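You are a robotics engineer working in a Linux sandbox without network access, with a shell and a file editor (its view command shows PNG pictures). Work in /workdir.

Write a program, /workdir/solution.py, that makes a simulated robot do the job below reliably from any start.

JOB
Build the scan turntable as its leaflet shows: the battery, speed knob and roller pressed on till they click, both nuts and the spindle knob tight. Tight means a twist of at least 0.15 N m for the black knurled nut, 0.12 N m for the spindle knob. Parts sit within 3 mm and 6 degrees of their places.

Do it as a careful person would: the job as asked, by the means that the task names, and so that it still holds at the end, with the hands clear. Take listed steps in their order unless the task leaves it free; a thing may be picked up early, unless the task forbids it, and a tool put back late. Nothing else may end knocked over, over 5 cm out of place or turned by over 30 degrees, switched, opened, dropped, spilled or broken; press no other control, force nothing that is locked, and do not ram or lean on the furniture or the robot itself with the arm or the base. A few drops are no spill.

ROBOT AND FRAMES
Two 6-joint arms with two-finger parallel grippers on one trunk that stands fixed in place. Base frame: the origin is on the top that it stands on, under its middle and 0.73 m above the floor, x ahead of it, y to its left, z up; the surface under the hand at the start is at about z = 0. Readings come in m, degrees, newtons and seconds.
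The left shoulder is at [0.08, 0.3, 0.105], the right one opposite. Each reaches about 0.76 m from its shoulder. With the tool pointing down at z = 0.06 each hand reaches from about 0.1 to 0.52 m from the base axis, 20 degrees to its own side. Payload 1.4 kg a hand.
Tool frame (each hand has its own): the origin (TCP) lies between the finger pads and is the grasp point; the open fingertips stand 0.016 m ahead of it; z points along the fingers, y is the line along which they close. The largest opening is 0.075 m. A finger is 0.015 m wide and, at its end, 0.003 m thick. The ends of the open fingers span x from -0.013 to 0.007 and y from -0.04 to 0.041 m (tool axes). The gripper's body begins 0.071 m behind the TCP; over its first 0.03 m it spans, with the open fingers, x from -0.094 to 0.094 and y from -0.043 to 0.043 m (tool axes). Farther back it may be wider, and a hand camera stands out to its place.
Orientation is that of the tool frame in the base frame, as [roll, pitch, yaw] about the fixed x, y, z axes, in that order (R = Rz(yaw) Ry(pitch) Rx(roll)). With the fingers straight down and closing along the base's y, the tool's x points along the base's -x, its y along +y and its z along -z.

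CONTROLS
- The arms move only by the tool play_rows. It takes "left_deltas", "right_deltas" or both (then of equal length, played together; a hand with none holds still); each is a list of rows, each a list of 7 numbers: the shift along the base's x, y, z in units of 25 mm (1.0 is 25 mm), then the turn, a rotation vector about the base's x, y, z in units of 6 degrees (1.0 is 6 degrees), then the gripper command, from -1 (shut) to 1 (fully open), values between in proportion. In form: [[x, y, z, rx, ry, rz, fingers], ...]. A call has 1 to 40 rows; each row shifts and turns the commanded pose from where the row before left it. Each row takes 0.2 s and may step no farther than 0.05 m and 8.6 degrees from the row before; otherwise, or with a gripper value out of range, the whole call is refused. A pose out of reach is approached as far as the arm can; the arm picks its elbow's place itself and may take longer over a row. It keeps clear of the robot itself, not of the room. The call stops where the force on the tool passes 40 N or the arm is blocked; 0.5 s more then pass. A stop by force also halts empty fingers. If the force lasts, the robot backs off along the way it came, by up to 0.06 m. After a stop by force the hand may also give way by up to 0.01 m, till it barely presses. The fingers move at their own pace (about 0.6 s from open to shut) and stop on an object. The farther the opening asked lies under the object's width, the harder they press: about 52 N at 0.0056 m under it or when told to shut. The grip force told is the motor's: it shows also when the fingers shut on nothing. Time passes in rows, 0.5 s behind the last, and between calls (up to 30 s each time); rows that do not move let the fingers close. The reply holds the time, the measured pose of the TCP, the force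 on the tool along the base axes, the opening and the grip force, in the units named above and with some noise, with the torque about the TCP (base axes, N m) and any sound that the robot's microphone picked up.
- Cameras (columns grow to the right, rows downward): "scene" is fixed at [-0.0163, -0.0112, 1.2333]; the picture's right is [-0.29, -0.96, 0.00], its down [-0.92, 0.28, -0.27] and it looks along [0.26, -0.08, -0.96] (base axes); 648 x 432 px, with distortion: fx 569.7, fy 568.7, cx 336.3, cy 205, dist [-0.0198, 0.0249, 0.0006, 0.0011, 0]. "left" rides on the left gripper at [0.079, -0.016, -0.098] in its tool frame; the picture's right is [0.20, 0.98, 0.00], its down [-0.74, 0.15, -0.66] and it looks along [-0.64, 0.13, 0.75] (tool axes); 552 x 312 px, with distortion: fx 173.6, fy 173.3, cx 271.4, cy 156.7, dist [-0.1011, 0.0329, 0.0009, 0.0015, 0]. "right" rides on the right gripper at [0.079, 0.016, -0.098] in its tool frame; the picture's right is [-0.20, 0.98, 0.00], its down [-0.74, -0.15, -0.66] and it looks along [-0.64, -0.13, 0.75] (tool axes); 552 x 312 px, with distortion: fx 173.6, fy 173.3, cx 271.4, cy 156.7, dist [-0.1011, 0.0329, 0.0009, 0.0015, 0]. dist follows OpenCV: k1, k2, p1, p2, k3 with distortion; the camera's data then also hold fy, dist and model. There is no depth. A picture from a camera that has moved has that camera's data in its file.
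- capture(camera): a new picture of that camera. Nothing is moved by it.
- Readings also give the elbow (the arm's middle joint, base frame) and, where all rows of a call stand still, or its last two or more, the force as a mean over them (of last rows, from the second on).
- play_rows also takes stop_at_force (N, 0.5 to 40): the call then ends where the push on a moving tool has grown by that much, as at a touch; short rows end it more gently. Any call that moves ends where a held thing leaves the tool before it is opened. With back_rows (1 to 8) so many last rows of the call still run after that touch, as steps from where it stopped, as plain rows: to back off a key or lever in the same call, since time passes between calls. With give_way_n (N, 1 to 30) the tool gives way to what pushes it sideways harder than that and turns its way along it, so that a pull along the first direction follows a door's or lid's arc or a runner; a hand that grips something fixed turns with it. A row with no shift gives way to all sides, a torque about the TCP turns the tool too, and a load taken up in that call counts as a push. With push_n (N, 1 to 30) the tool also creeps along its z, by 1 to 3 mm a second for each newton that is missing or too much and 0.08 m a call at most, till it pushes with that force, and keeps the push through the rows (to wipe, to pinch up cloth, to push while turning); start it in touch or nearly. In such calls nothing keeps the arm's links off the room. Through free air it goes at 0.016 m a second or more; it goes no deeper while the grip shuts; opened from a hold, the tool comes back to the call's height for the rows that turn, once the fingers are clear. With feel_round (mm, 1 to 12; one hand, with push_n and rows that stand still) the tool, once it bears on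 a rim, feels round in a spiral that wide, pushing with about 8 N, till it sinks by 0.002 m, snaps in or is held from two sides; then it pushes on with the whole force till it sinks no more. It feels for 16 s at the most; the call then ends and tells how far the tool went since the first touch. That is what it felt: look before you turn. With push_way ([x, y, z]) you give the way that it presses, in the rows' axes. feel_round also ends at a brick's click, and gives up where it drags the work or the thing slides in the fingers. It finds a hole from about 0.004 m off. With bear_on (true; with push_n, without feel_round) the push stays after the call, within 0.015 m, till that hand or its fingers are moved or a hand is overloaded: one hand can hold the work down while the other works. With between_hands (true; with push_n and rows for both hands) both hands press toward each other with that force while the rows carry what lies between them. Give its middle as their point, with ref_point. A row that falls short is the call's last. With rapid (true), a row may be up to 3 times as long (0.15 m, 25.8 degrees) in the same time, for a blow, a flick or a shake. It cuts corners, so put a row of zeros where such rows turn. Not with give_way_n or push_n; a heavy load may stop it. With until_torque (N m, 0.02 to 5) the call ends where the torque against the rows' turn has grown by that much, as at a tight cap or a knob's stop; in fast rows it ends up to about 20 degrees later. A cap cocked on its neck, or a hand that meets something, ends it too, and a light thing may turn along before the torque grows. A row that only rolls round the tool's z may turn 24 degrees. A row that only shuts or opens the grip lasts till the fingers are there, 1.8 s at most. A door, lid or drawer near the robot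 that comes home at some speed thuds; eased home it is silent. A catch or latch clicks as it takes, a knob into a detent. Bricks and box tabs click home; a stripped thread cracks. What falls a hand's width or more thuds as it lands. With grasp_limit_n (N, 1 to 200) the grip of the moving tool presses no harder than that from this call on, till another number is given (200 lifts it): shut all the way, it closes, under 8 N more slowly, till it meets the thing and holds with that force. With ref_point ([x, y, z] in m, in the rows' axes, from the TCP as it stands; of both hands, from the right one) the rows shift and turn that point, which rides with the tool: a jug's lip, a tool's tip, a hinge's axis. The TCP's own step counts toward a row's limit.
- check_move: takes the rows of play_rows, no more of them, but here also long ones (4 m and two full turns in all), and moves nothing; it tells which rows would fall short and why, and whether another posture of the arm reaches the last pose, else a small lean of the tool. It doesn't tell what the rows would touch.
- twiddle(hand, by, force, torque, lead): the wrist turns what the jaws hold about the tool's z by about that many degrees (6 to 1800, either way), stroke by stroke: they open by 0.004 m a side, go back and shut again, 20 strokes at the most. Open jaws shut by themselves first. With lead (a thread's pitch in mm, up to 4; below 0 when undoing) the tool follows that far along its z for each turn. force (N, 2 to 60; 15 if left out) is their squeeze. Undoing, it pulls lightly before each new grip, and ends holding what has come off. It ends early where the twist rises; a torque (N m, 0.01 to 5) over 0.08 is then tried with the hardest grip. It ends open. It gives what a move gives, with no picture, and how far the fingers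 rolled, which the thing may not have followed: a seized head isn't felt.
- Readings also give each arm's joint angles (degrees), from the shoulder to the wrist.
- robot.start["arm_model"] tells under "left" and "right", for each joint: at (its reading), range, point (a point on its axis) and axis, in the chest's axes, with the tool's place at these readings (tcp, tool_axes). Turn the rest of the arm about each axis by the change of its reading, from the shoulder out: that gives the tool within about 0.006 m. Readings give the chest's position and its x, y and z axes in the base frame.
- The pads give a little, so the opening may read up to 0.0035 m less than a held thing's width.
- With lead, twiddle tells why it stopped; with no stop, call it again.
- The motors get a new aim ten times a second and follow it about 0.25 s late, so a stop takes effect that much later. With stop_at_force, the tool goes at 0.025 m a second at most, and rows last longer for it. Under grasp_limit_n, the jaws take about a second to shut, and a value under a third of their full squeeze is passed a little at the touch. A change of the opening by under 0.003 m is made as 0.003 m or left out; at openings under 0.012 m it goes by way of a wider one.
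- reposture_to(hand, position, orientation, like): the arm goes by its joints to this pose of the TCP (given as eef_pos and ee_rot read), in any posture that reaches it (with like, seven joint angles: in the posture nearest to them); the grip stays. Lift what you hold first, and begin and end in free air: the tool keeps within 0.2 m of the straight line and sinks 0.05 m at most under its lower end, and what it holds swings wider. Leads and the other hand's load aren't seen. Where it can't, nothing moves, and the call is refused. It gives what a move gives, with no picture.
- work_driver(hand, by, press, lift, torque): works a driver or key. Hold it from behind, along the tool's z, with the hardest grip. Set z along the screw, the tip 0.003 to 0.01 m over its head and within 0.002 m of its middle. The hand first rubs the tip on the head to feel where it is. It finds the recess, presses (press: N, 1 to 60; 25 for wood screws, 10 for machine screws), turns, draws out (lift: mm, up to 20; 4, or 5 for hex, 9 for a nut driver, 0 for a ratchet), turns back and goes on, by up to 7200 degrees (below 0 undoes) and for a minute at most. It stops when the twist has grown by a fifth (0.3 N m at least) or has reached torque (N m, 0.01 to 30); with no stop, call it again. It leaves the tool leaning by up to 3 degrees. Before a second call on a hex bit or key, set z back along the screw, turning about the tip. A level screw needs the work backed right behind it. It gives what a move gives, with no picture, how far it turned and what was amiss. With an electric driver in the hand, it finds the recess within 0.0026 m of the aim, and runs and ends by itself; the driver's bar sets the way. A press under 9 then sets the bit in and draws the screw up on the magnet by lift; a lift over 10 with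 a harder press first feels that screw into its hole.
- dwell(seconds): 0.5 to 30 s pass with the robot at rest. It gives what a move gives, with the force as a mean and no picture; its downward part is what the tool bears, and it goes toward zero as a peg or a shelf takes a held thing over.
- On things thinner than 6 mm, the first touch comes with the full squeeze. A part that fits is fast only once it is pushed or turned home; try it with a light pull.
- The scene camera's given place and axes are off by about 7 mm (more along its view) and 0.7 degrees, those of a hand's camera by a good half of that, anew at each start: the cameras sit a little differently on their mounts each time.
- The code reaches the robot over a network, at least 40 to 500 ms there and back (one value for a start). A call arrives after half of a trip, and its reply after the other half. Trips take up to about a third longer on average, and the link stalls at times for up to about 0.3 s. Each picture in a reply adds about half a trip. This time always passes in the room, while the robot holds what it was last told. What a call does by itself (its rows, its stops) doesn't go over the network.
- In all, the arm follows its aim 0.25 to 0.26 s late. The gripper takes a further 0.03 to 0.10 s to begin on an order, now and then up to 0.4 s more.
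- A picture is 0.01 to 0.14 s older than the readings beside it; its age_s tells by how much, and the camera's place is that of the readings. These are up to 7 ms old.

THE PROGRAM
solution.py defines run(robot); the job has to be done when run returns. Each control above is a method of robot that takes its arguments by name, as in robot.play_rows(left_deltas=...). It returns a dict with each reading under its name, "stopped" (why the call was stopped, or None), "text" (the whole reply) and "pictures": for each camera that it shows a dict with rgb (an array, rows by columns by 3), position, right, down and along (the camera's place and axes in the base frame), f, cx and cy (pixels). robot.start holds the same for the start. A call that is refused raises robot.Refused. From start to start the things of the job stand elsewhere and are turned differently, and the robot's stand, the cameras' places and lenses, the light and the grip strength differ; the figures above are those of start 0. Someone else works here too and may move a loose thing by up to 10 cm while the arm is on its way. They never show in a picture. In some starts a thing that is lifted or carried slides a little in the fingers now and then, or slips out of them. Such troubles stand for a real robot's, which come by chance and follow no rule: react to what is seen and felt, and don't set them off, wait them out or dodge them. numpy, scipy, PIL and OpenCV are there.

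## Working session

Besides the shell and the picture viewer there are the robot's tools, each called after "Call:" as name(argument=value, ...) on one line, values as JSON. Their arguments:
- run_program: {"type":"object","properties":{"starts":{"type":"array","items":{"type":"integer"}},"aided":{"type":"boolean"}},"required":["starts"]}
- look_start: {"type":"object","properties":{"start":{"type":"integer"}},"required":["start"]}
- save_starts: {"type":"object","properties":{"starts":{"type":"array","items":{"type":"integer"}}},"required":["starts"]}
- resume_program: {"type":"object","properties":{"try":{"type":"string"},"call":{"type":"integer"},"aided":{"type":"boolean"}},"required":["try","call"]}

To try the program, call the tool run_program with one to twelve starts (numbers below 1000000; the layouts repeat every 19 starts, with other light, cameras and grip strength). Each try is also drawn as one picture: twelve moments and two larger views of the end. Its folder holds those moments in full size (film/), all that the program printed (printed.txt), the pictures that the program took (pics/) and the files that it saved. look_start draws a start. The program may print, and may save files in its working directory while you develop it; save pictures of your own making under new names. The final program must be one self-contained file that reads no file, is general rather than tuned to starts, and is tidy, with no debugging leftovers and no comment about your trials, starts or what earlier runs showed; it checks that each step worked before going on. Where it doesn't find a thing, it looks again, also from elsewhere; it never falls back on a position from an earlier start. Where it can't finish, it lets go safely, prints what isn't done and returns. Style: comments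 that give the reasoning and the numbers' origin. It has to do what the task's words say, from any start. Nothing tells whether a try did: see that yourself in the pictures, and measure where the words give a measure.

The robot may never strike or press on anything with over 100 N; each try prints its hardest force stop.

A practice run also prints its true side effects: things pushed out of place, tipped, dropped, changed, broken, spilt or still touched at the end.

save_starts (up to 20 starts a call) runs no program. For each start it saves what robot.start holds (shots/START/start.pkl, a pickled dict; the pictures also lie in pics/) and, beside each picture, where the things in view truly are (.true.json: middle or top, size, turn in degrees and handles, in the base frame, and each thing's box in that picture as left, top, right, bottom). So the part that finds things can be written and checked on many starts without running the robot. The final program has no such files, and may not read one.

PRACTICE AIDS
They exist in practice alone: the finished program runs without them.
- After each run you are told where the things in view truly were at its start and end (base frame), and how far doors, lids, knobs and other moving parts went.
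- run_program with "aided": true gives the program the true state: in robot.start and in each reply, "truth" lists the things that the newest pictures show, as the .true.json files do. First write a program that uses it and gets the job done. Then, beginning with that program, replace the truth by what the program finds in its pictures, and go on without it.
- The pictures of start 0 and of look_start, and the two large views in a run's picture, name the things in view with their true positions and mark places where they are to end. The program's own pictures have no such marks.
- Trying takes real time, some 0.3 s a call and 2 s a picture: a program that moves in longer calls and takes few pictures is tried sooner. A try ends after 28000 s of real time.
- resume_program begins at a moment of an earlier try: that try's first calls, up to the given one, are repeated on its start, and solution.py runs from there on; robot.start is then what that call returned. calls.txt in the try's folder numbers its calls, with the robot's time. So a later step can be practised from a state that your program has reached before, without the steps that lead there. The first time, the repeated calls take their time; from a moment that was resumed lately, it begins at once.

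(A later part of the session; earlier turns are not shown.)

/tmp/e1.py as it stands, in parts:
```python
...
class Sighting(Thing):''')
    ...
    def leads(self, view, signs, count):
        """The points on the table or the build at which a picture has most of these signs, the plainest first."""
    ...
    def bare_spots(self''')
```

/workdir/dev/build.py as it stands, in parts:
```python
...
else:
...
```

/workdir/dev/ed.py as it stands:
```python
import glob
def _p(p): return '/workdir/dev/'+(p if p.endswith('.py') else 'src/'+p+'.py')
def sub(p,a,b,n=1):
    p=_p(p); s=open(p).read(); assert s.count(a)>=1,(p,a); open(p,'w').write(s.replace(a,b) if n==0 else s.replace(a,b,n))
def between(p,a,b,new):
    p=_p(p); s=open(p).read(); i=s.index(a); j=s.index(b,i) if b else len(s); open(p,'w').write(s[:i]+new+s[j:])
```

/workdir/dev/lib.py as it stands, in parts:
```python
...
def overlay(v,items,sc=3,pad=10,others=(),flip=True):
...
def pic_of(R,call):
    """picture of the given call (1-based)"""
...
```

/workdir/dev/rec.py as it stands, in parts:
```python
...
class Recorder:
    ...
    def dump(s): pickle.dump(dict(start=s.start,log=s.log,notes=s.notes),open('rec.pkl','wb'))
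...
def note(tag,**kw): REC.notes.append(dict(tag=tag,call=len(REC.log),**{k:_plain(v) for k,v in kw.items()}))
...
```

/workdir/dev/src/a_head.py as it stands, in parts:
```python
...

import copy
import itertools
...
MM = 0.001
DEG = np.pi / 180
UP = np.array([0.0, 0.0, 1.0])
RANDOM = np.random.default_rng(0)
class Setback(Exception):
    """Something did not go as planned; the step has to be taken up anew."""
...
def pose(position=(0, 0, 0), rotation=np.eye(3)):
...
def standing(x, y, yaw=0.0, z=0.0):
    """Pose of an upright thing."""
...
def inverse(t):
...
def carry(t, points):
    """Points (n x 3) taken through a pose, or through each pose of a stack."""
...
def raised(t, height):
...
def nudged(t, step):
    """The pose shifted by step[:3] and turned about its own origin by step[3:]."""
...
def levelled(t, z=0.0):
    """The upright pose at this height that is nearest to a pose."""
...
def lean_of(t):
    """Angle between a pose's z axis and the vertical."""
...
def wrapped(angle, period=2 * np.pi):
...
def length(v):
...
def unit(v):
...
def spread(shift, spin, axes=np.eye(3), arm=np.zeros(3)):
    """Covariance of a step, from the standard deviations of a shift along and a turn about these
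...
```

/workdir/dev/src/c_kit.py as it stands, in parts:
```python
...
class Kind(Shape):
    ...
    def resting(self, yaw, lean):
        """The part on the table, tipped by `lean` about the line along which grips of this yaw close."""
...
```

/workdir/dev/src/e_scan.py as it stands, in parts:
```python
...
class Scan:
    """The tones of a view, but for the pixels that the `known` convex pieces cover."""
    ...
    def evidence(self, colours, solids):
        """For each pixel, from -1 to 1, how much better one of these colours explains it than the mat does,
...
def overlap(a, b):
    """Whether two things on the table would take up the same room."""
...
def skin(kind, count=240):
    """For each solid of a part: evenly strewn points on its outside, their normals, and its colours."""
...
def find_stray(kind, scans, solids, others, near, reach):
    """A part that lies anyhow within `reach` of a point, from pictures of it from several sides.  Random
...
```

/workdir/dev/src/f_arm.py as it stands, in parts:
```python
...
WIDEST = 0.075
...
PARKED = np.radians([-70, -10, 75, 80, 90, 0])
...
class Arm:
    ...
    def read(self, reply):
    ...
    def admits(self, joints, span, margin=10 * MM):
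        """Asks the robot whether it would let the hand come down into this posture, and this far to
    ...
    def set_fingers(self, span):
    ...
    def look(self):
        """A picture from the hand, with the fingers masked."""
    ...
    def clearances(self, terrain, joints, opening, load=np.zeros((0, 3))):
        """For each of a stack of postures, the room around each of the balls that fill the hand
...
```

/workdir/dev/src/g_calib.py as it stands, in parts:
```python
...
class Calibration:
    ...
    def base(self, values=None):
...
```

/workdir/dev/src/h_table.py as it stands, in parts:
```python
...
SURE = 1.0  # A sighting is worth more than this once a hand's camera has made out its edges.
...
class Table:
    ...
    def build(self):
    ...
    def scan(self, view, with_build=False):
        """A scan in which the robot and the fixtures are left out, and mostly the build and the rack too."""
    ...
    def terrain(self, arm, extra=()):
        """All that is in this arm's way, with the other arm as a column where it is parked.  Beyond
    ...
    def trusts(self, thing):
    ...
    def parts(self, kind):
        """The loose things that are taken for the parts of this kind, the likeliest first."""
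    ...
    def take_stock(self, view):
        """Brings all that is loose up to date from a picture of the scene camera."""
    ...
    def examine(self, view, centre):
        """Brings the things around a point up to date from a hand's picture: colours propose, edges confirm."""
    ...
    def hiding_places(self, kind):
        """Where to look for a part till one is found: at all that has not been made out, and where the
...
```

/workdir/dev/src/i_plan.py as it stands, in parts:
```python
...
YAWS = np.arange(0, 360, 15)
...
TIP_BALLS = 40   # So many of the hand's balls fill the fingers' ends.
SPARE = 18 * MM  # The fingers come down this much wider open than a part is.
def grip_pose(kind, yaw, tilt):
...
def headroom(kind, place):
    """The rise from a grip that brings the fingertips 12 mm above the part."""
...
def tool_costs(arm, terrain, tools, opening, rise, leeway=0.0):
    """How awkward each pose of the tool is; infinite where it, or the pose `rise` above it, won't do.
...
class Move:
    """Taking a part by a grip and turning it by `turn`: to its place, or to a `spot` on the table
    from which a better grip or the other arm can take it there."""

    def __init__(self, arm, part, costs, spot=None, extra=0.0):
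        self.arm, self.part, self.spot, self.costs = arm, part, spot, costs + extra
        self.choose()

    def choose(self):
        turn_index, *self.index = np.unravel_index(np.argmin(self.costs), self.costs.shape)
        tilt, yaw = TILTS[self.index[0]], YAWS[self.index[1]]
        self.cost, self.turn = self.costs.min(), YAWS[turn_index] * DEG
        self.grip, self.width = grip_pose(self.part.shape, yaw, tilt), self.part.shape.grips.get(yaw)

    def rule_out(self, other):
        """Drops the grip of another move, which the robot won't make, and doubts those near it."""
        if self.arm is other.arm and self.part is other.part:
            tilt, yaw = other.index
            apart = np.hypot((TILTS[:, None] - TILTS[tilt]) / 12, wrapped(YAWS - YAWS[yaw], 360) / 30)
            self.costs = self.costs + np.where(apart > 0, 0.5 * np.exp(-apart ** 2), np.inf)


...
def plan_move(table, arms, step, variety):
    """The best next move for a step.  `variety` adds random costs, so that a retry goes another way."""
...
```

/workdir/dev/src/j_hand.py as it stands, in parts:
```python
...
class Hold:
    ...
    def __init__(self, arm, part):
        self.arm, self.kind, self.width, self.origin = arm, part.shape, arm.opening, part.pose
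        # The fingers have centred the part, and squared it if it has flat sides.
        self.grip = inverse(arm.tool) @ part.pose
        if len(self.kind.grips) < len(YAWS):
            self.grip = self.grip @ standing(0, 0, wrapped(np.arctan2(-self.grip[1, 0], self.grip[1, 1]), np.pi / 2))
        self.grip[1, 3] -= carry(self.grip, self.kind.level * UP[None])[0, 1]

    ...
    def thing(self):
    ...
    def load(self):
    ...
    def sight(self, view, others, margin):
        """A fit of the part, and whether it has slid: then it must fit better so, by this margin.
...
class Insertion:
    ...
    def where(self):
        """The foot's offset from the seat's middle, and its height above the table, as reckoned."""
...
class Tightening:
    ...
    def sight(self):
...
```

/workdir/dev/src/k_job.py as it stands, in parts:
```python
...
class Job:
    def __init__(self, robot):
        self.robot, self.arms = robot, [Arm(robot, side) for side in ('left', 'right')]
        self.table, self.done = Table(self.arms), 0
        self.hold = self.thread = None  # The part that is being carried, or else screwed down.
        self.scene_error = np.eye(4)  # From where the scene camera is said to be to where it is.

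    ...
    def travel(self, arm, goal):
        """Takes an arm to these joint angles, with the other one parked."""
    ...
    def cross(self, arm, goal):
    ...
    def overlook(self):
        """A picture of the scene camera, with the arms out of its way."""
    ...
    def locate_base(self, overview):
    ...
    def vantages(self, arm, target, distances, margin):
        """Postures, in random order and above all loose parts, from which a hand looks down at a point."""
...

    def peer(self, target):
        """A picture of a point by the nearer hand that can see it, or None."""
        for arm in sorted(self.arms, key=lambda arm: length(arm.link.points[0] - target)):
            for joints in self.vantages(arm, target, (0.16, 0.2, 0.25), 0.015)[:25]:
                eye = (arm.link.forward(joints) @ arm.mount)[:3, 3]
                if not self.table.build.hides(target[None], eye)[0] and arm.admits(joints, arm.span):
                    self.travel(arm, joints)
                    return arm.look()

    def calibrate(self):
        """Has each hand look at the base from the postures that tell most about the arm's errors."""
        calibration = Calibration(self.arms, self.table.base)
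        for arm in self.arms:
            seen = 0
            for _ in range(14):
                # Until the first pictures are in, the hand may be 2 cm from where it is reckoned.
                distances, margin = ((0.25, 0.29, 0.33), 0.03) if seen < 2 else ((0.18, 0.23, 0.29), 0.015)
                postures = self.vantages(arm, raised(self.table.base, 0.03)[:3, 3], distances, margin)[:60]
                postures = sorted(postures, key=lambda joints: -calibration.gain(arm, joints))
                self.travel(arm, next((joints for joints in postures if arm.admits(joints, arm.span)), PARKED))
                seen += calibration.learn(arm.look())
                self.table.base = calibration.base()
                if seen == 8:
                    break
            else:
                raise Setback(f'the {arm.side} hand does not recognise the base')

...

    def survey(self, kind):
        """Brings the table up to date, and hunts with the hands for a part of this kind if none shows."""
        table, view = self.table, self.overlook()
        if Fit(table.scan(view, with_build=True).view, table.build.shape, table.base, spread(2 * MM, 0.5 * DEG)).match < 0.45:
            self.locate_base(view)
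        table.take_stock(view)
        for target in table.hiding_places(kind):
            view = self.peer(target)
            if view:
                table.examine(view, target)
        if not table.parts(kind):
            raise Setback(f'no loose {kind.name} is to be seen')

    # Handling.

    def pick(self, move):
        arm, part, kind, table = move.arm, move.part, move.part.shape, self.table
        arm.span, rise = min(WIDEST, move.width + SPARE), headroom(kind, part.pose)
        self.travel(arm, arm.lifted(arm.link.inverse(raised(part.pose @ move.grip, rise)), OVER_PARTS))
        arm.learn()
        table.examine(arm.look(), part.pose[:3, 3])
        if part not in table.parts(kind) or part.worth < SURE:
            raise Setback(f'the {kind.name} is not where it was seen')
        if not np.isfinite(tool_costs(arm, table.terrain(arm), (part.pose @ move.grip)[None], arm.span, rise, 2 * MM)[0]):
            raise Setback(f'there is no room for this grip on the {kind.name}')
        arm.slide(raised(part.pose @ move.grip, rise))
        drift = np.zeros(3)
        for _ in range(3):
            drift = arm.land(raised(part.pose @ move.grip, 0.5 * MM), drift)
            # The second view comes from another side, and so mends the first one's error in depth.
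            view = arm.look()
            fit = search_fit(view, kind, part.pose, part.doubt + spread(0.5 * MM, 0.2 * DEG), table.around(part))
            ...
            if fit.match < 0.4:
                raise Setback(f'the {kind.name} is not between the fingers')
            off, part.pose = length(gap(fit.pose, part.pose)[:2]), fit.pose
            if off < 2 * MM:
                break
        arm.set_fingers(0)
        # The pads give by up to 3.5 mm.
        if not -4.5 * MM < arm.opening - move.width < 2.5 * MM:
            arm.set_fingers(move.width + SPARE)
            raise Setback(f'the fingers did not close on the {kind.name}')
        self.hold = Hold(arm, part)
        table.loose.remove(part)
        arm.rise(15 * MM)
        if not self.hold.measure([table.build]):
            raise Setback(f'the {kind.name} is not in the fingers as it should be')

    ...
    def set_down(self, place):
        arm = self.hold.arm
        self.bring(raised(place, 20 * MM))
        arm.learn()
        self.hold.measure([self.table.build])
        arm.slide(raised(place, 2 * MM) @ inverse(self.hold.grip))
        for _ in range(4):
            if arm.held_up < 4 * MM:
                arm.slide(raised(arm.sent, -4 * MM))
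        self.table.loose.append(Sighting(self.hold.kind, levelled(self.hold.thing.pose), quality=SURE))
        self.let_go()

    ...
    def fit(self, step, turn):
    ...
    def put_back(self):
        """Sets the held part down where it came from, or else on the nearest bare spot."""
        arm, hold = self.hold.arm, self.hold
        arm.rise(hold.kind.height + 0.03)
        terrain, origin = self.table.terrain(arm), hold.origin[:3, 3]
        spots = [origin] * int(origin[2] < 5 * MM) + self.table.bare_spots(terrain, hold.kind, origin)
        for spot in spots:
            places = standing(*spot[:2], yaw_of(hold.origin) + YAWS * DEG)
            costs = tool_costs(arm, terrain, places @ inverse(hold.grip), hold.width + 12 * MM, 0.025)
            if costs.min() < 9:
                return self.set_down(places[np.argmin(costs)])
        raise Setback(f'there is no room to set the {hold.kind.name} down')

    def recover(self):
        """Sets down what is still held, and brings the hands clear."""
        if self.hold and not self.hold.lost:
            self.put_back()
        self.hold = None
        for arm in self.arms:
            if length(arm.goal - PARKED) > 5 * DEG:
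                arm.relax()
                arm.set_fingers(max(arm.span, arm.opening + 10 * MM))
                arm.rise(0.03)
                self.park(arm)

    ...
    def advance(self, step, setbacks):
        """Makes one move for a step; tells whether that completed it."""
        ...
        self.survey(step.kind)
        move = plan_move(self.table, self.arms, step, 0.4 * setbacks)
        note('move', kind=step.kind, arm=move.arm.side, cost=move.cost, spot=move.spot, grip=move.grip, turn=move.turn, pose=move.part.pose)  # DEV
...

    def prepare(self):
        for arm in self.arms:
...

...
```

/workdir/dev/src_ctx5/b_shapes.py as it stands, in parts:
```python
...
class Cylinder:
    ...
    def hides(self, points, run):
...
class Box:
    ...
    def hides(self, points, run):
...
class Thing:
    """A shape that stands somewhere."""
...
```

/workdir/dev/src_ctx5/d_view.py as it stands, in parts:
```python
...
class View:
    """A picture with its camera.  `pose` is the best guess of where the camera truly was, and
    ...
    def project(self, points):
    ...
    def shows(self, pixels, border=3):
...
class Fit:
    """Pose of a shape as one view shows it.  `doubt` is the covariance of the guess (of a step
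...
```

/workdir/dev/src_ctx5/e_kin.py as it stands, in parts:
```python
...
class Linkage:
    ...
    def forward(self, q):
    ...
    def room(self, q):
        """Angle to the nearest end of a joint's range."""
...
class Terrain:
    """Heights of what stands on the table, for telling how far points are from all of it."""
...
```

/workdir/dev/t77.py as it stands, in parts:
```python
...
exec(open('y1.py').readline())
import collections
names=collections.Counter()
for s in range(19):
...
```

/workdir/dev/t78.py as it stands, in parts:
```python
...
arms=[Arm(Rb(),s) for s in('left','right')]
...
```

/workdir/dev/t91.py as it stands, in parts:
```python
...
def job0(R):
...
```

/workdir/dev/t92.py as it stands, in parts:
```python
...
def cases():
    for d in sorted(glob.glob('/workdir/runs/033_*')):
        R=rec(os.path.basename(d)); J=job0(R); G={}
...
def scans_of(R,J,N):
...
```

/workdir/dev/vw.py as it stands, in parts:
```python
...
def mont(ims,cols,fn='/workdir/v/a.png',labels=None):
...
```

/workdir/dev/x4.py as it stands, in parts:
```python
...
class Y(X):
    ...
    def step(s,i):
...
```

```bash
cd /workdir/dev; PYTHONPATH=. python /tmp/e1.py; cat > /tmp/e2.py <<'EOF'
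from ed import *
# planner
sub('i_plan','''    """Taking a part by a grip and turning it by `turn`: to its place, or to a `spot` on the table
    from which a better grip or the other arm can take it there."""
''','''    """Taking a part by a grip and turning it by `turn`: to its place, or to a `spot` on the table
    from which a better grip or the other arm can take it there.  Then `target` is its pose at that spot."""
''')
sub('i_plan','''self.part.shape.grips.get(yaw)
''','''self.part.shape.grips.get(yaw)
        self.target = None if self.spot is None else standing(*self.spot[:2], self.turn)
''')
s=open('src/i_plan.py').read()
s+='''

Righting = collections.namedtuple('Righting', 'cost arm part grip width target')


def plan_righting(table, arms, part, variety):
    """The best move for a part that has fallen.  It is gripped with the fingers closing level, and the hand
    pitches about that line till it stands; if no arm can, it is first laid down at a handier spot and heading."""
    kind, terrains = part.shape, {arm: table.terrain(arm, without=part) for arm in arms}
    yaws, tilts, opening = list(kind.grips), np.arange(-128, 129, 4), max(kind.grips.values()) + SPARE
    spots = np.array(table.bare_spots(table.terrain(arms[0]), kind, np.array([0.3, table.base[1, 3], 0]))[:60:3])
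    sites = standing(spots[:, :1], spots[:, 1:2], YAWS * DEG).reshape(-1, 4, 4)
    if kind.period == 15:  # A round part may be thought of as turned so that a grip is just level.
        part.pose = part.pose @ standing(0, 0, np.arctan2(part.pose[2, 1], part.pose[2, 0]))

    @functools.lru_cache(None)
    def landings(arm, yaw, tilt, lean):
        places = sites @ kind.resting(yaw, lean)
        costs = tool_costs(arm, terrains[arm], places @ grip_pose(kind, yaw, tilt), opening, 25 * MM)
        return sorted(zip(costs + variety * RANDOM.random(len(costs)), places), key=lambda landing: landing[0])

    def moves(place, leans, count):
        tools = place @ grip_pose(kind, *np.meshgrid(yaws, tilts))
        for arm in arms:
            costs = tool_costs(arm, terrains[arm], tools, opening, headroom(kind, place)) + (tools[..., 2, 1] / 0.1) ** 2
            for (tilt, row), lean in itertools.product(zip(tilts, costs + variety * RANDOM.random(costs.shape)), leans):
                yaw = yaws[np.argmin(row)]
                if row.min() < 12 and abs(tilt - lean) < 65:
                    yield from (Righting(row.min() + cost + (wrapped(lean, 90) / 25) ** 2, arm, part, grip_pose(kind, yaw, tilt),
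                                         kind.grips[yaw], target) for cost, target in landings(arm, yaw, tilt, lean)[:count])

    def admitted(options):
        for move in sorted(options, key=lambda move: move.cost)[:40]:
            ends = move.arm.link.inverse(np.array([part.pose, move.target]) @ move.grip)
            if move.cost < 30 and all(move.arm.admits(joints, min(opening, WIDEST), 4 * MM) for joints in ends):
                return move

    best = admitted(moves(part.pose, kind.tips, 2))
    if best is None or best.cost > 12:
        laid = [move for move in moves(part.pose, (-90, 90), len(sites)) if move.cost < 6]
        onward = lambda move: min((later.cost for later in moves(move.target, kind.tips, 1)), default=np.inf)
        best = admitted([best] * bool(best) + [laid[i]._replace(cost=laid[i].cost + onward(laid[i]))
                                               for i in RANDOM.permutation(len(laid))[:80]])
    if best is None:
        raise Setback(f'the fallen {kind.name} cannot be gripped')
    return best
'''
open('src/i_plan.py','w').write(s)
sub('a_head','import copy','import collections\nimport copy')
# hold
sub('j_hand','''        self.grip = inverse(arm.tool) @ part.pose
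''','''        self.grip = inverse(arm.tool) @ part.pose
        if astray(part.pose):
            self.grip = nudged(self.grip, np.r_[0, 0, 0, np.cross(self.grip[:3, 2], unit(self.grip[:3, 2] * [1, 0, 1]))])
''')
# job
sub('k_job','''        self.scene_error = np.eye(4)''','''        self.sight = None  # The scan of the scene camera's picture before the last move, with the build in it.
        self.fallen = False  # Whether that move let a part slip.
        self.scene_error = np.eye(4)''')
between('k_job','    def peer(','    def calibrate','''    def peer(self, target, earlier=()):
        """A picture of a point by the nearer hand that can see it, 35 degrees or more from the earlier ones; or None."""
        for arm in sorted(self.arms, key=lambda arm: length(arm.link.points[0] - target)):
            postures = self.vantages(arm, target, (0.16, 0.2, 0.25), 0.015)
            fresh = [(joints, eye) for joints, eye in zip(postures, (arm.link.forward(postures) @ arm.mount)[:, :3, 3])
                     if all(unit(eye - target) @ unit(view.eye - target) < np.cos(35 * DEG) for view in earlier)]
            for joints, eye in fresh[:25]:
                if not self.table.build.hides(target[None], eye)[0] and arm.admits(joints, arm.span):
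                    self.travel(arm, joints)
                    return arm.look()

''')
between('k_job','    def survey(','    # Handling.','''    def seek_stray(self, kind, lead):
        """Looks from three sides for a part that lies anyhow near this point; tells whether it is there."""
        table, views = self.table, []
        while len(views) < 3 and (view := self.peer(raised(pose(lead), 8 * MM)[:3, 3], views)):
            views.append(view)
            note('peer', kind=kind, cam=view.pose, tool=view.arm.tool, w=view.arm.opening, lead=lead)  # DEV
        if not views:
            return False
        known = [thing for thing in table.loose if thing.worth > SURE or table.trusts(thing) and length(thing.pose[:3, 3] - lead) > 0.04]
        part = find_stray(kind, [Scan(view, table.fixtures) for view in views], table.solids(known), [table.build] + known, lead)
        note('found', kind=kind, pose=part.pose, gain=part.gain, quality=part.quality, known=[(t.shape, t.pose) for t in known])  # DEV
        if part.gain < 0.15 or part.quality < 0.4:
            return False
        part.worth = SURE + part.quality
        table.loose = [thing for thing in table.loose if thing in known or not overlap(thing, part)] + [part]
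        return True

    def survey(self, kind):
        """Brings the table up to date, and hunts with the hands for a part of this kind if none shows."""
        table, view = self.table, self.overlook()
        earlier, self.sight = self.sight, table.scan(view, with_build=True)
        if Fit(self.sight.view, table.build.shape, table.base, spread(2 * MM, 0.5 * DEG)).match < 0.45:
            self.locate_base(view)
        table.take_stock(view)
        fallen, self.fallen = self.fallen, False
        if fallen and any(self.seek_stray(kind, lead) for lead in table.leads(view, self.sight.news(earlier), 3)):
            return
        for target in table.hiding_places(kind):
            if closer := self.peer(target):
                table.examine(closer, target)
        if not any(map(table.trusts, table.parts(kind))):
            known = table.solids([thing for thing in table.loose if thing.worth > SURE])
            signs = self.sight.evidence([colour for _, _, colours in skin(kind) for colour in colours], known)
            any(self.seek_stray(kind, lead) for lead in table.leads(view, np.maximum(signs, 0), 5))
        if not table.parts(kind):
            raise Setback(f'no loose {kind.name} is to be seen')

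''')
sub('k_job',"if not np.isfinite(tool_costs(arm, table.terrain(arm), (part.pose @ move.grip)[None], arm.span, rise, 2 * MM)[0]):",
"terrain = table.terrain(arm, without=part if astray(part.pose) else None)\n        if not np.isfinite(tool_costs(arm, terrain, (part.pose @ move.grip)[None], arm.span, rise, 2 * MM)[0]):")
sub('k_job',"        self.table.loose.append(Sighting(self.hold.kind, levelled(self.hold.thing.pose), quality=SURE))\n",
"""        kind, rest = self.hold.kind, self.hold.thing.pose
        stands = lean_of(place) < 35 * DEG and carry(place, kind.hull)[:, 2].min() < 2 * MM
        self.table.loose.append(Sighting(kind, levelled(rest) if stands else rest, quality=SURE))
""")
sub('k_job','''where it came from, or else on the nearest bare spot."""''','''where it came from.  One that had fallen is rather stood on the nearest bare spot."""''')
sub('k_job',"[origin] * int(origin[2] < 5 * MM) +","[origin] * int(not astray(hold.origin)) +")
sub('k_job',"        raise Setback(f'there is no room to set the {hold.kind.name} down')\n","        self.set_down(hold.origin)\n")
sub('k_job','''        if self.hold and not self.hold.lost:
            self.put_back()
        self.hold = None
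''','''        if self.hold and not self.hold.lost:
            self.put_back()
        self.fallen, self.hold = self.fallen or bool(self.hold), None
''')
between('k_job',"        move = plan_move(self","    def prepare",'''        strays = [part for part in self.table.parts(step.kind) if astray(part.pose)]
        move = (plan_righting(self.table, self.arms, strays[0], 0.4 * setbacks) if strays
                else plan_move(self.table, self.arms, step, 0.4 * setbacks))
        note('move', kind=step.kind, arm=move.arm.side, cost=move.cost, target=move.target, grip=move.grip, pose=move.part.pose)  # DEV
        self.pick(move)
        if move.target is None:
            self.fit(step, move.turn)
        else:
            self.set_down(move.target)
        return move.target is None

''')
EOF
PYTHONPATH=. python /tmp/e2.py; python build.py y1.py; cat t69.py | head -20; cat t78.py | head -20
```

```text
2555 lines
"""true minus reckoned place of the held part at each reply"""
from lib import *
import io,glob
np.set_printoptions(precision=1)
exec(open('y1.py').read().split('def summary')[0]); KIND={k.name:k for k in KINDS}
def job_of(R):
    class U(pickle.Unpickler):
        def persistent_load(s,k): return None if k=='REC' else globals()[k]
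    return U(open(sorted(glob.glob(R['dir']+'/ck_*.pkl'))[0],'rb')).load()
def errors(run):
    R=rec(run); J=job_of(R); A={a.side:a for a in J.arms}; N={}
    for n in R['notes']: N.setdefault(n['call'],[]).append(n)
    grip=None; out=[]; prev={}
    for c,L in enumerate(R['log'],1):
        for n in N.get(c,[]):
            if n['tag']=='move': side=n['arm']; k=KIND[n['kind']]; grip=None; first=True
            if n['tag']=='held' and first:
                tr=[t for t in L[2].get('truth',[]) if TNAME.get(t['name']) is k]
                if tr:
                    t=min(tr,key=lambda t:length(np.array(t['centre'])-n['tool'][:3,3])); grip=carry(inverse(n['tool']),np.array([t['centre']])); first=False
from lib import *
st=pickle.load(open('/workdir/shots/4/start.pkl','rb'))
class Rb:
    start=st
    def check_move(s,**k): return dict(text='')
arms=[Arm(Rb(),s) for s in('left','right')]
print(np.degrees(arms[0].link.low),np.degrees(arms[0].link.high))
table=Table(arms); table.base=standing(.407,-.045,-np.pi/2); v=View(st['pictures']['scene']); table.chart(v)
table.overview=type('O',(),dict(is_bare=lambda *a:True))()
TILTS=np.array([-54,-50,-46,-42,-30,-20,-10,0,6,12,18,24,30,36,42,46,50,54,58])
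def lying(kind,yaw=0):
    R=about(1,np.arange(80,101)*DEG)@about(2,-yaw*DEG); H=carry(pose(rotation=R),kind.hull-kind.middle)[...,2].min(1); i=np.argmax(H)
    return pose(-H[i]*UP-R[i]@kind.middle,R[i])
for kind in (PEG,POST,MOTOR,NUT,ROLLER,BATTERY):
    k=[i for i,s in enumerate(STEPS) if s.kind is kind][0]; step=STEPS[k]
    table.fitted=[Thing(BASE,np.eye(4))]
    for s in STEPS[:k]: table.fitted.append(Thing(s.kind,table.place(s)))
    table.loose=[]; terr={a:table.terrain(a) for a in arms}; place=table.base@table.place(step)
    spots=table.bare_spots(terr[arms[0]],kind,place[:3,3]*[.7,.7,0])
    stand={a:np.min([grip_costs(a,terr[a],kind,pose(sp)).min(1) for sp in spots[::3]],0) for a in arms}
```

```bash
cd /workdir/dev; cat > t93.py <<'EOF'
"""leads after a drop (run 033): rank and error of the true one"""
from t91 import *
o=[];o2=[]
for d in sorted(glob.glob('/workdir/runs/033_*')):
    R=rec(os.path.basename(d)); J=job0(R); tb=J.table
    for a in J.arms: a.joints=PARKED; a.opening=0.05
    for n in R['notes']:
        if n['tag']=='stock': before=n
        if n['tag']=='fell' and n['truth']:
            S=[]
            for c in before['call'],n['call']:
                v=View(pic_of(R,c)); v.pose=n['cam']@v.told; S.append(tb.scan(v,True))
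            t=n['truth'][0]; kind=KIND[n['kind']]; c=np.array(t['centre'])
            L=tb.leads(v,S[1].news(S[0]),3); e=[length((l-c)[:2])*1e3 for l in L]
            o.append(e[0] if e else 99)
            known=tb.solids([Thing(KIND[k],p) for k,p,w in before['loose'] if w>.5 and length(p[:2,3]-c[:2])>0.02])
            L2=tb.leads(v,np.maximum(S[1].evidence([x for _,_,cs in skin(kind) for x in cs],known),0),12); e2=[length((l-c)[:2])<0.025 for l in L2]
            o2.append(e2.index(True) if True in e2 else -1)
            if o[-1]>15 or o2[-1] not in(0,1): print(d[-2:],kind.name[-4:],'t%d z%.0f'%(t['tilt'],c[2]*1e3),np.round(e),o2[-1],end=' | ')
print(len(o),np.percentile(o,[50,75,90]),np.bincount(np.array(o2)+1))
EOF
time python t93.py
```

```text
t0 post t90 z9 [  7. 397. 431.] 2 | t0 post t90 z23 [ 17.  13. 538.] -1 | t0 dler t90 z36 [  7.  59. 629.] -1 | t0 drum t0 z11 [ 22.  10. 571.] 1 | t1 drum t0 z11 [  8. 208. 207.] 3 | t1  peg t0 z36 [ 10.  95. 562.] 6 | t1 tter t0 z11 [364.   8.  41.] 0 | t1 idge t0 z5 [ 46.  55. 680.] -1 | t1  peg t0 z36 [188. 544. 479.] 8 | t1 otor t90 z13 [ 16. 171. 158.] 3 | t1 post t90 z9 [  7.  84. 441.] 5 | t1 post t90 z9 [202. 336. 355.] 5 | 10 drum t21 z20 [ 14. 608. 605.] 5 | 10  peg t87 z7 [ 6. 60. 74.] 4 | 10 post t90 z9 [50. 13. 14.] 3 | 10 knob t89 z10 [169. 133.   1.] -1 | 10  peg t87 z7 [ 79. 456. 505.] 8 | 10 post t90 z9 [153.  98. 414.] 4 | 10 idge t0 z5 [  3. 873. 804.] -1 | 11 tter t18 z30 [39. 84. 37.] -1 | 11 otor t51 z37 [  7. 480. 604.] 7 | 11 post t90 z9 [  4. 183. 164.] 8 | 11 idge t10 z14 [ 20. 619. 646.] -1 | 11 post t90 z9 [234. 260. 228.] 8 | 11 knob t0 z8 [  4. 479. 564.] 5 | 11 tery t0 z10 [ 17.  27. 794.] 0 | 14  peg t62 z22 [221. 340. 257.] 5 | 14 drum t20 z45 [ 10.  23. 504.] 4 | 14 idge t91 z32 [ 43.  47.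 547.] -1 | 14 post t90 z9 [  5. 337. 277.] 4 | 14 dler t0 z6 [ 17.  15. 894.] 0 | 14 tery t0 z10 [ 24.  22. 732.] 0 | 14  peg t87 z7 [  4. 483. 434.] 7 | 14 tter t8 z19 [15. 46. 41.] 1 | 14 post t90 z9 [  5. 122. 106.] 5 | 14 knob t0 z8 [  4. 759. 724.] 6 | t2 ller t0 z16 [ 17. 834. 857.] 0 | t2 post t90 z23 [ 20.  25. 527.] -1 | t2 otor t91 z28 [ 10. 131. 612.] 3 | t2 drum t0 z11 [ 28.  24. 735.] 2 | t2 knob t0 z22 [  3. 578. 570.] 4 | t2 idge t0 z5 [ 41.  42. 598.] 0 | t2 dler t25 z28 [  7. 557. 606.] -1 | t2 post t90 z23 [251. 596. 564.] -1 | t2  peg t86 z7 [  7. 485. 469.] 4 | t2 tter t0 z11 [100.  53.  12.] 2 | t3  peg t0 z22 [226. 416. 620.] 5 | t3 drum t17 z18 [ 21.  17. 622.] 0 | t3 post t90 z23 [ 13. 422. 388.] -1 | t3 knob t90 z10 [  3. 531. 570.] 5 | t3 idge t0 z5 [43. 33. 59.] -1 | t3 post t0 z26 [246. 445. 416.] -1 | t3 tery t0 z10 [17. 17. 85.] 0 | t5 tery t13 z16 [28. 21. 75.] 0 | t5 post t0 z26 [ 12. 254. 233.] 4 | t5 tter t15 z27 [40. 52. 17.] 1 | t5 knob t90 z10 [  4.  48. 635.] 3 | t5  peg t87 z7 [  6. 309. 358.] 6 | t5 drum t0 z11 [ 18. 102. 564.] 0 | t5  peg t0 z22 [  7. 471. 431.] 9 | t5 otor t90 z27 [  5. 633. 640.] 7 | t5 post t90 z9 [  2. 324. 291.] 3 | t7 post t90 z9 [  8.  78. 180.] 3 | t7 post t90 z9 [149. 123. 110.] 3 | t7 idge t180 z5 [39. 37. 66.] 1 | t7 knob t0 z8 [  6. 487. 517.] 3 | t7 tter t0 z11 [ 38. 377.  59.] 0 | t7 otor t90 z13 [  2. 682. 717.] 4 | t8 tter t0 z11 [14. 62. 61.] -1 | t8 post t90 z9 [  9.  81. 110.] 2 | t8 drum t129 z39 [ 20. 511. 104.] -1 | t8 dler t0 z6 [ 18. 925. 915.] 0 | t8 tery t0 z10 [ 51.   7. 322.] 0 | t8 knob t0 z8 [  5. 214. 163.] 2 | t8  peg t87 z7 [  6. 120. 197.] 3 | 112 [10.2 20.4 97.8] [16 47  7  5 10  8  8  3  3  4  1]
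real	0m27.532s
user	0m25.900s
sys	0m1.486s
```

```bash
cd /workdir/dev; cat > t94.py <<'EOF'
"""plan_righting on the strays of run 033"""
from t92 import *
class Rb:
    def check_move(s,**k): return dict(text='')
ST=pickle.load(open('/tmp/ST.pkl','rb')); FS=pickle.load(open('/tmp/FS.pkl','rb')) if os.path.exists('/tmp/FS.pkl') else {}; sel=[int(a) for a in sys.argv[1:]]
for i,(R,J,key,N) in enumerate(cases()):
    if sel and i not in sel: continue
    tb=J.table; kind=KIND[N[0]['kind']]; t=N[0]['truth']; c=np.array(t['centre'])
    for a in J.arms: a.joints=PARKED; a.robot=Rb()
    v=View(pic_of(R,key)); v.pose=next(n for n in R['notes'] if n['tag']=='fell' and n['call']==key)['cam']@v.told; tb.overview=tb.scan(v); tb.clutter=[]
    L=[Sighting(KIND[k],p) for k,p in ST[i,0] if length(p[:2,3]-c[:2])>0.02+0.5*KIND[k].radius]
    if i not in FS: FS[i]=find_stray(kind,scans_of(R,J,N),tb.solids(L),[tb.build],c*[1,1,0]).pose
    s=Sighting(kind,FS[i]); tb.loose=L+[s]; t0=time.time()
    if t['tilt']>125 or length(carry(s.pose,kind.middle[None])[0]-c)>0.008: continue
    try:
        m=plan_righting(tb,J.arms,s,0); o='%s c%.1f p%.0f l%.0f>%.0f'%(m.arm.side[0],m.cost,180-np.degrees(lean_of(s.pose@m.grip)),180-np.degrees(lean_of(m.target@m.grip)),np.degrees(lean_of(m.target)))
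    except Setback: o='NONE'
    print(i,kind.name[-4:],'z%.0f t%.0f'%(c[2]*1e3,np.degrees(lean_of(s.pose))),o,'%.0fs'%(time.time()-t0),end=' | ',flush=True)
pickle.dump(FS,open('/tmp/FS.pkl','wb'))
EOF
ls /tmp/ST.pkl; time python t94.py
```

```text
/tmp/ST.pkl
0 ller z21 t1 r c1.1 p8 l8>0 1s | 1 post z9 t89 r c9.8 p9 l10>90 3s | 3 otor z13 t91 r c4.1 p39 l37>15 0s | 5 ller z24 t22 r c1.1 p10 l17>15 1s | 8  peg z36 t1 r c0.2 p13 l12>0 0s | 9  peg z36 t1 r c0.2 p13 l12>0 0s | 10 otor z13 t94 r c12.5 p40 l41>15 1s | 11 post z9 t90 NONE 0s | 12 post z9 t88 NONE 0s | 15 tery z15 t36 l c0.7 p20 l16>0 1s | 16 otor z27 t91 l c4.6 p47 l29>15 0s | 17  peg z7 t84 NONE 0s | 18 post z9 t90 NONE 0s | 20  peg z7 t89 r c9.1 p3 l2>90 3s | 21 post z9 t91 r c7.5 p9 l10>90 3s | 22 otor z37 t50 l c3.4 p22 l13>15 1s | 23 post z9 t90 r c7.3 p10 l10>90 2s | 24 post z9 t89 r c7.1 p15 l14>90 2s | 26  peg z22 t62 r c2.6 p26 l36>0 0s | 27 drum z45 t20 r c0.5 p12 l8>0 2s | 29 post z9 t89 r c7.0 p37 l52>0 0s | 32 ller z21 t1 l c1.2 p8 l8>0 2s | 34 otor z28 t92 NONE 0s | 36 ller z8 t4 l c1.8 p9 l12>0 1s | 39  peg z7 t85 r c8.4 p5 l10>90 2s | 40 tery z25 t3 l c1.2 p17 l16>0 1s | 41 otor z34 t1 r c0.2 p11 l12>0 1s | 43 knob z10 t87 l c4.4 p31 l26>30 0s | 45 knob z10 t92 r c8.5 p16 l46>30 0s | 46  peg z7 t84 r c7.1 p40 l44>0 0s | 47 otor z27 t92 l c4.3 p36 l41>15 0s | 48 post z9 t92 r c7.6 p4 l6>90 2s | 49 post z9 t94 r c9.0 p42 l52>0 0s | 50 tery z30 t1 l c0.5 p11 l12>0 1s | 51 post z9 t90 r c6.6 p46 l44>0 0s | 52 ller z35 t21 r c1.2 p17 l4>0 1s | 54 otor z13 t91 r c3.9 p39 l37>15 0s | 55 post z9 t91 r c7.5 p3 l2>90 3s | 57 otor z13 t92 l c4.6 p12 l14>90 3s | 58 ller z22 t92 NONE 0s | 59  peg z7 t87 l c6.3 p43 l44>0 0s | 
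real	2m59.918s
user	2m46.788s
sys	0m17.911s
```

```bash
cd /workdir/dev; cat > t95.py <<'EOF'
from t92 import *
ST=pickle.load(open('/tmp/ST.pkl','rb')); FS=pickle.load(open('/tmp/FS.pkl','rb')); T=[];Lb=[]
for i,(R,J,key,N) in enumerate(cases()):
    if i not in (11,12,17,18,34,58,10,1): continue
    tb=J.table; kind=KIND[N[0]['kind']]; t=N[0]['truth']; c=np.array(t['centre'])
    for a in J.arms: a.joints=PARKED
    tb.clutter=[]; tb.loose=[Sighting(KIND[k],p) for k,p in ST[i,0] if length(p[:2,3]-c[:2])>0.02+0.5*KIND[k].radius]
    P=FS[i]; P=P@standing(0,0,np.arctan2(P[2,1],P[2,0])); tools=P@grip_pose(kind,*np.meshgrid([0,180],np.arange(-128,129,4)))
    o=[]
    for a in J.arms:
        q=a.link.inverse(tools); ok=a.link.room(q)>3*DEG
        if ok.any():
            cl=a.clearances(tb.terrain(a),q[ok],kind.grips[0]+SPARE); o.append((a.side,ok.sum(),np.round(cl[:,:TIP_BALLS].min(1).max()*1e3,1),np.round(cl[:,TIP_BALLS:].min(1).max()*1e3,1)))
    print(i,kind.name,np.round(c*1e3),'grip z',np.round(carry(P,kind.level*UP[None])[0,2]*1e3,1),o)
    sc=scans_of(R,J,N)[0]; T.append(cv2.resize(overlay(sc.view,[(kind,P)],3,45),(300,300))); Lb.append(str(i))
mont(T,4,labels=Lb)
EOF
python t95.py
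```

```text
1 ball post [ 430. -584.    9.] grip z 11.9 [('right', np.int64(41), np.float64(-0.5), np.float64(10.7))]
10 motor [251. 189.  13.] grip z 12.7 [('left', np.int64(50), np.float64(-1.4), np.float64(12.2)), ('right', np.int64(19), np.float64(-1.4), np.float64(12.2))]
11 ball post [ 478. -137.    9.] grip z 9.0 [('right', np.int64(49), np.float64(-1.7), np.float64(6.9))]
12 ball post [ 478. -137.    9.] grip z 9.5 [('right', np.int64(47), np.float64(-1.7), np.float64(7.6))]
17 marker peg [320. -83.   7.] grip z 6.6 [('left', np.int64(12), np.float64(-1.7), np.float64(3.8)), ('right', np.int64(28), np.float64(-1.7), np.float64(2.5))]
18 ball post [ 291. -118.    9.] grip z 11.0 [('left', np.int64(23), np.float64(0.9), np.float64(-1.8)), ('right', np.int64(17), np.float64(0.9), np.float64(-2.2))]
34 motor [455. -47.  28.] grip z 26.2 [('left', np.int64(5), np.float64(-2.1), np.float64(-2.8)), ('right', np.int64(9), np.float64(-1.1), np.float64(-0.2))]
58 roller [389.  -7.  22.] grip z 25.2 [('left', np.int64(30), np.float64(0.9), np.float64(1.8)), ('right', np.int64(21), np.float64(0.9), np.float64(-3.3))]
```

View /workdir/v/a.png

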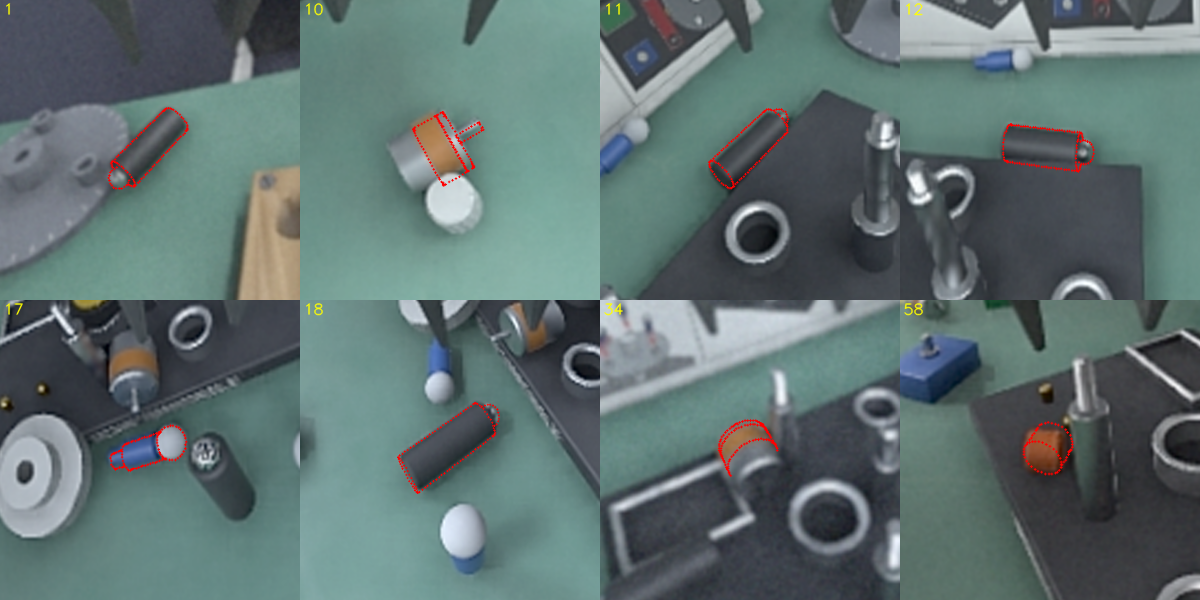

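```bash
cd /workdir/dev; cat > /tmp/e3.py <<'EOF'
from ed import *
sub('h_table',"def leads(self, view, signs, count):\n        \"\"\"The points on the table or the build at which a picture has most of these signs, the plainest first.\"\"\"\n        signs, build = cv2.GaussianBlur(signs, (0, 0), 2.5), Terrain(self.build.pieces + self.rack)\n        pixels = np.argwhere((signs == cv2.dilate(signs, np.ones((15, 15)))) & (signs > 0.03))[:, ::-1]",
"def leads(self, kind, view, signs, count):\n        \"\"\"The points on the table or the build about which the scene camera shows most signs of a part, the plainest first.\"\"\"\n        blur = 0.6 * max(kind.radius, kind.height / 2) * view.focus[0] / view.eye[2]\n        signs, build = cv2.GaussianBlur(signs, (0, 0), blur), Terrain(self.build.pieces + self.rack)\n        pixels = np.argwhere((signs == cv2.dilate(signs, np.ones((15, 15)))) & (signs > 0.01))[:, ::-1]")
sub('k_job',"table.leads(view,","table.leads(kind, view,",0)
sub('i_plan',"'cost arm part grip width target'","'cost arm part grip width spare target'")
between('i_plan',"    def moves(place, leans, count):","    def admitted",'''    def moves(place, leans, count):
        tools = place @ grip_pose(kind, *np.meshgrid(yaws, tilts))
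        for arm, spare in itertools.product(arms, (SPARE, SPARE / 2)):  # It may lie close to something.
            costs = tool_costs(arm, terrains[arm], tools, np.where(place is part.pose, widest + spare, widest + SPARE), headroom(kind, place))
            costs += (tools[..., 2, 1] / 0.1) ** 2 + SPARE / spare + variety * RANDOM.random(costs.shape)
            for (tilt, row), lean in itertools.product(zip(tilts, costs), leans):
                yaw = yaws[np.argmin(row)]
                if row.min() < 12 and abs(tilt - lean) < 65:
                    yield from (Righting(row.min() + cost + (wrapped(lean, 90) / 25) ** 2, arm, part, grip_pose(kind, yaw, tilt),
                                         kind.grips[yaw], spare, target) for cost, target in landings(arm, yaw, tilt, lean)[:count])

''')
sub('i_plan',"np.where(place is part.pose, widest + spare, widest + SPARE)","widest + spare")
sub('i_plan',"yaws, tilts, opening = list(kind.grips), np.arange(-128, 129, 4), max(kind.grips.values()) + SPARE","yaws, tilts, widest = list(kind.grips), np.arange(-128, 129, 4), max(kind.grips.values())")
sub('i_plan',"grip_pose(kind, yaw, tilt), opening, 25 * MM)","grip_pose(kind, yaw, tilt), widest + SPARE, 25 * MM)")
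sub('i_plan',"move.arm.admits(joints, min(opening, WIDEST), 4 * MM)","move.arm.admits(joints, move.width + move.spare, 4 * MM)")
sub('i_plan',"if move.cost < 6]","if move.cost < 10]")
sub('i_plan',"best.cost > 12:","best.cost > 13:")
sub('i_plan','''Then `target` is its pose at that spot."""
''','''Then `target` is its pose at that spot."""
    spare = SPARE
''')
sub('k_job',"min(WIDEST, move.width + SPARE), headroom","min(WIDEST, move.width + move.spare), headroom")
sub('k_job',"arm.set_fingers(move.width + SPARE)","arm.set_fingers(move.width + move.spare)")
sub('t93.py',"tb.leads(v,","tb.leads(kind,v,",0)
sub('t93.py',"t=n['truth'][0];","t=n['truth'][0]; \n            if any(length(np.array(t['centre'])-x)<0.003 for x in seen): continue\n            seen+=[np.array(x['centre']) for x in n['truth']];")
sub('t93.py',"tb=J.table\n","tb=J.table; seen=[]\n")
sub('t93.py',"if o[-1]>15 or o2[-1] not in(0,1): print","""if o2[-1] not in (0,1) and t['tilt']>30 and len(T)<8:
                sg=np.maximum(S[1].evidence([x for _,_,cs in skin(kind) for x in cs],known),0); im=np.uint8(np.clip(v.rgb*.6+sg[...,None]*[255,0,0],0,255)).copy()
                for l in L2[:5]: cv2.circle(im,tuple(v.project(l).astype(int).tolist()),9,(255,255,0),1)
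                cv2.circle(im,tuple(v.project(c).astype(int).tolist()),12,(0,255,255),1); T.append(im[30:400,20:640]); Lb.append(kind.name)
            if o[-1]>20: print""")
sub('t93.py',"o=[];o2=[]","o=[];o2=[];T=[];Lb=[]")
open('t93.py','a').write("mont(T[:4],2,labels=Lb[:4])\n")
EOF
PYTHONPATH=. python /tmp/e3.py; python build.py y1.py; python t93.py; python t94.py 11 12 17 18 34 58 1 10
```

```text
2558 lines
t1 tter t0 z11 [338. 216.  12.] 1 | t1 idge t0 z5 [ 24. 726. 569.] -1 | 10 post t90 z9 [ 48.   7. 529.] 6 | 10 knob t89 z10 [169. 133.   1.] -1 | 10  peg t87 z7 [ 77. 459. 362.] 5 | 10 post t90 z9 [142. 394. 467.] 7 | 14  peg t62 z22 [222. 258. 271.] 3 | t2 tter t0 z11 [358.  81. 326.] 3 | t3  peg t0 z22 [220. 419. 346.] 4 | t3 post t0 z26 [244. 434. 213.] -1 | t3 tter t0 z11 [243.  19. 320.] 0 | t5 tery t13 z16 [ 24. 696. 631.] 0 | t5 post t0 z26 [248. 294. 175.] 8 | t7 tter t0 z11 [ 27. 336. 301.] 0 | 107 [ 6.6 10.7 35.4] [ 7 37 12 12  9  7  5  2  6  9  0  1]
1 post z9 t89 r c12.0 p5 l6>90 5s | 10 otor z13 t94 r c13.5 p40 l41>15 5s | 11 post z9 t90 NONE 0s | 12 post z9 t88 NONE 0s | 17  peg z7 t84 r c13.4 p8 l14>90 4s | 18 post z9 t90 NONE 0s | 34 otor z28 t92 NONE 0s | 58 ller z22 t92 l c14.3 p31 l34>30 1s | 
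```

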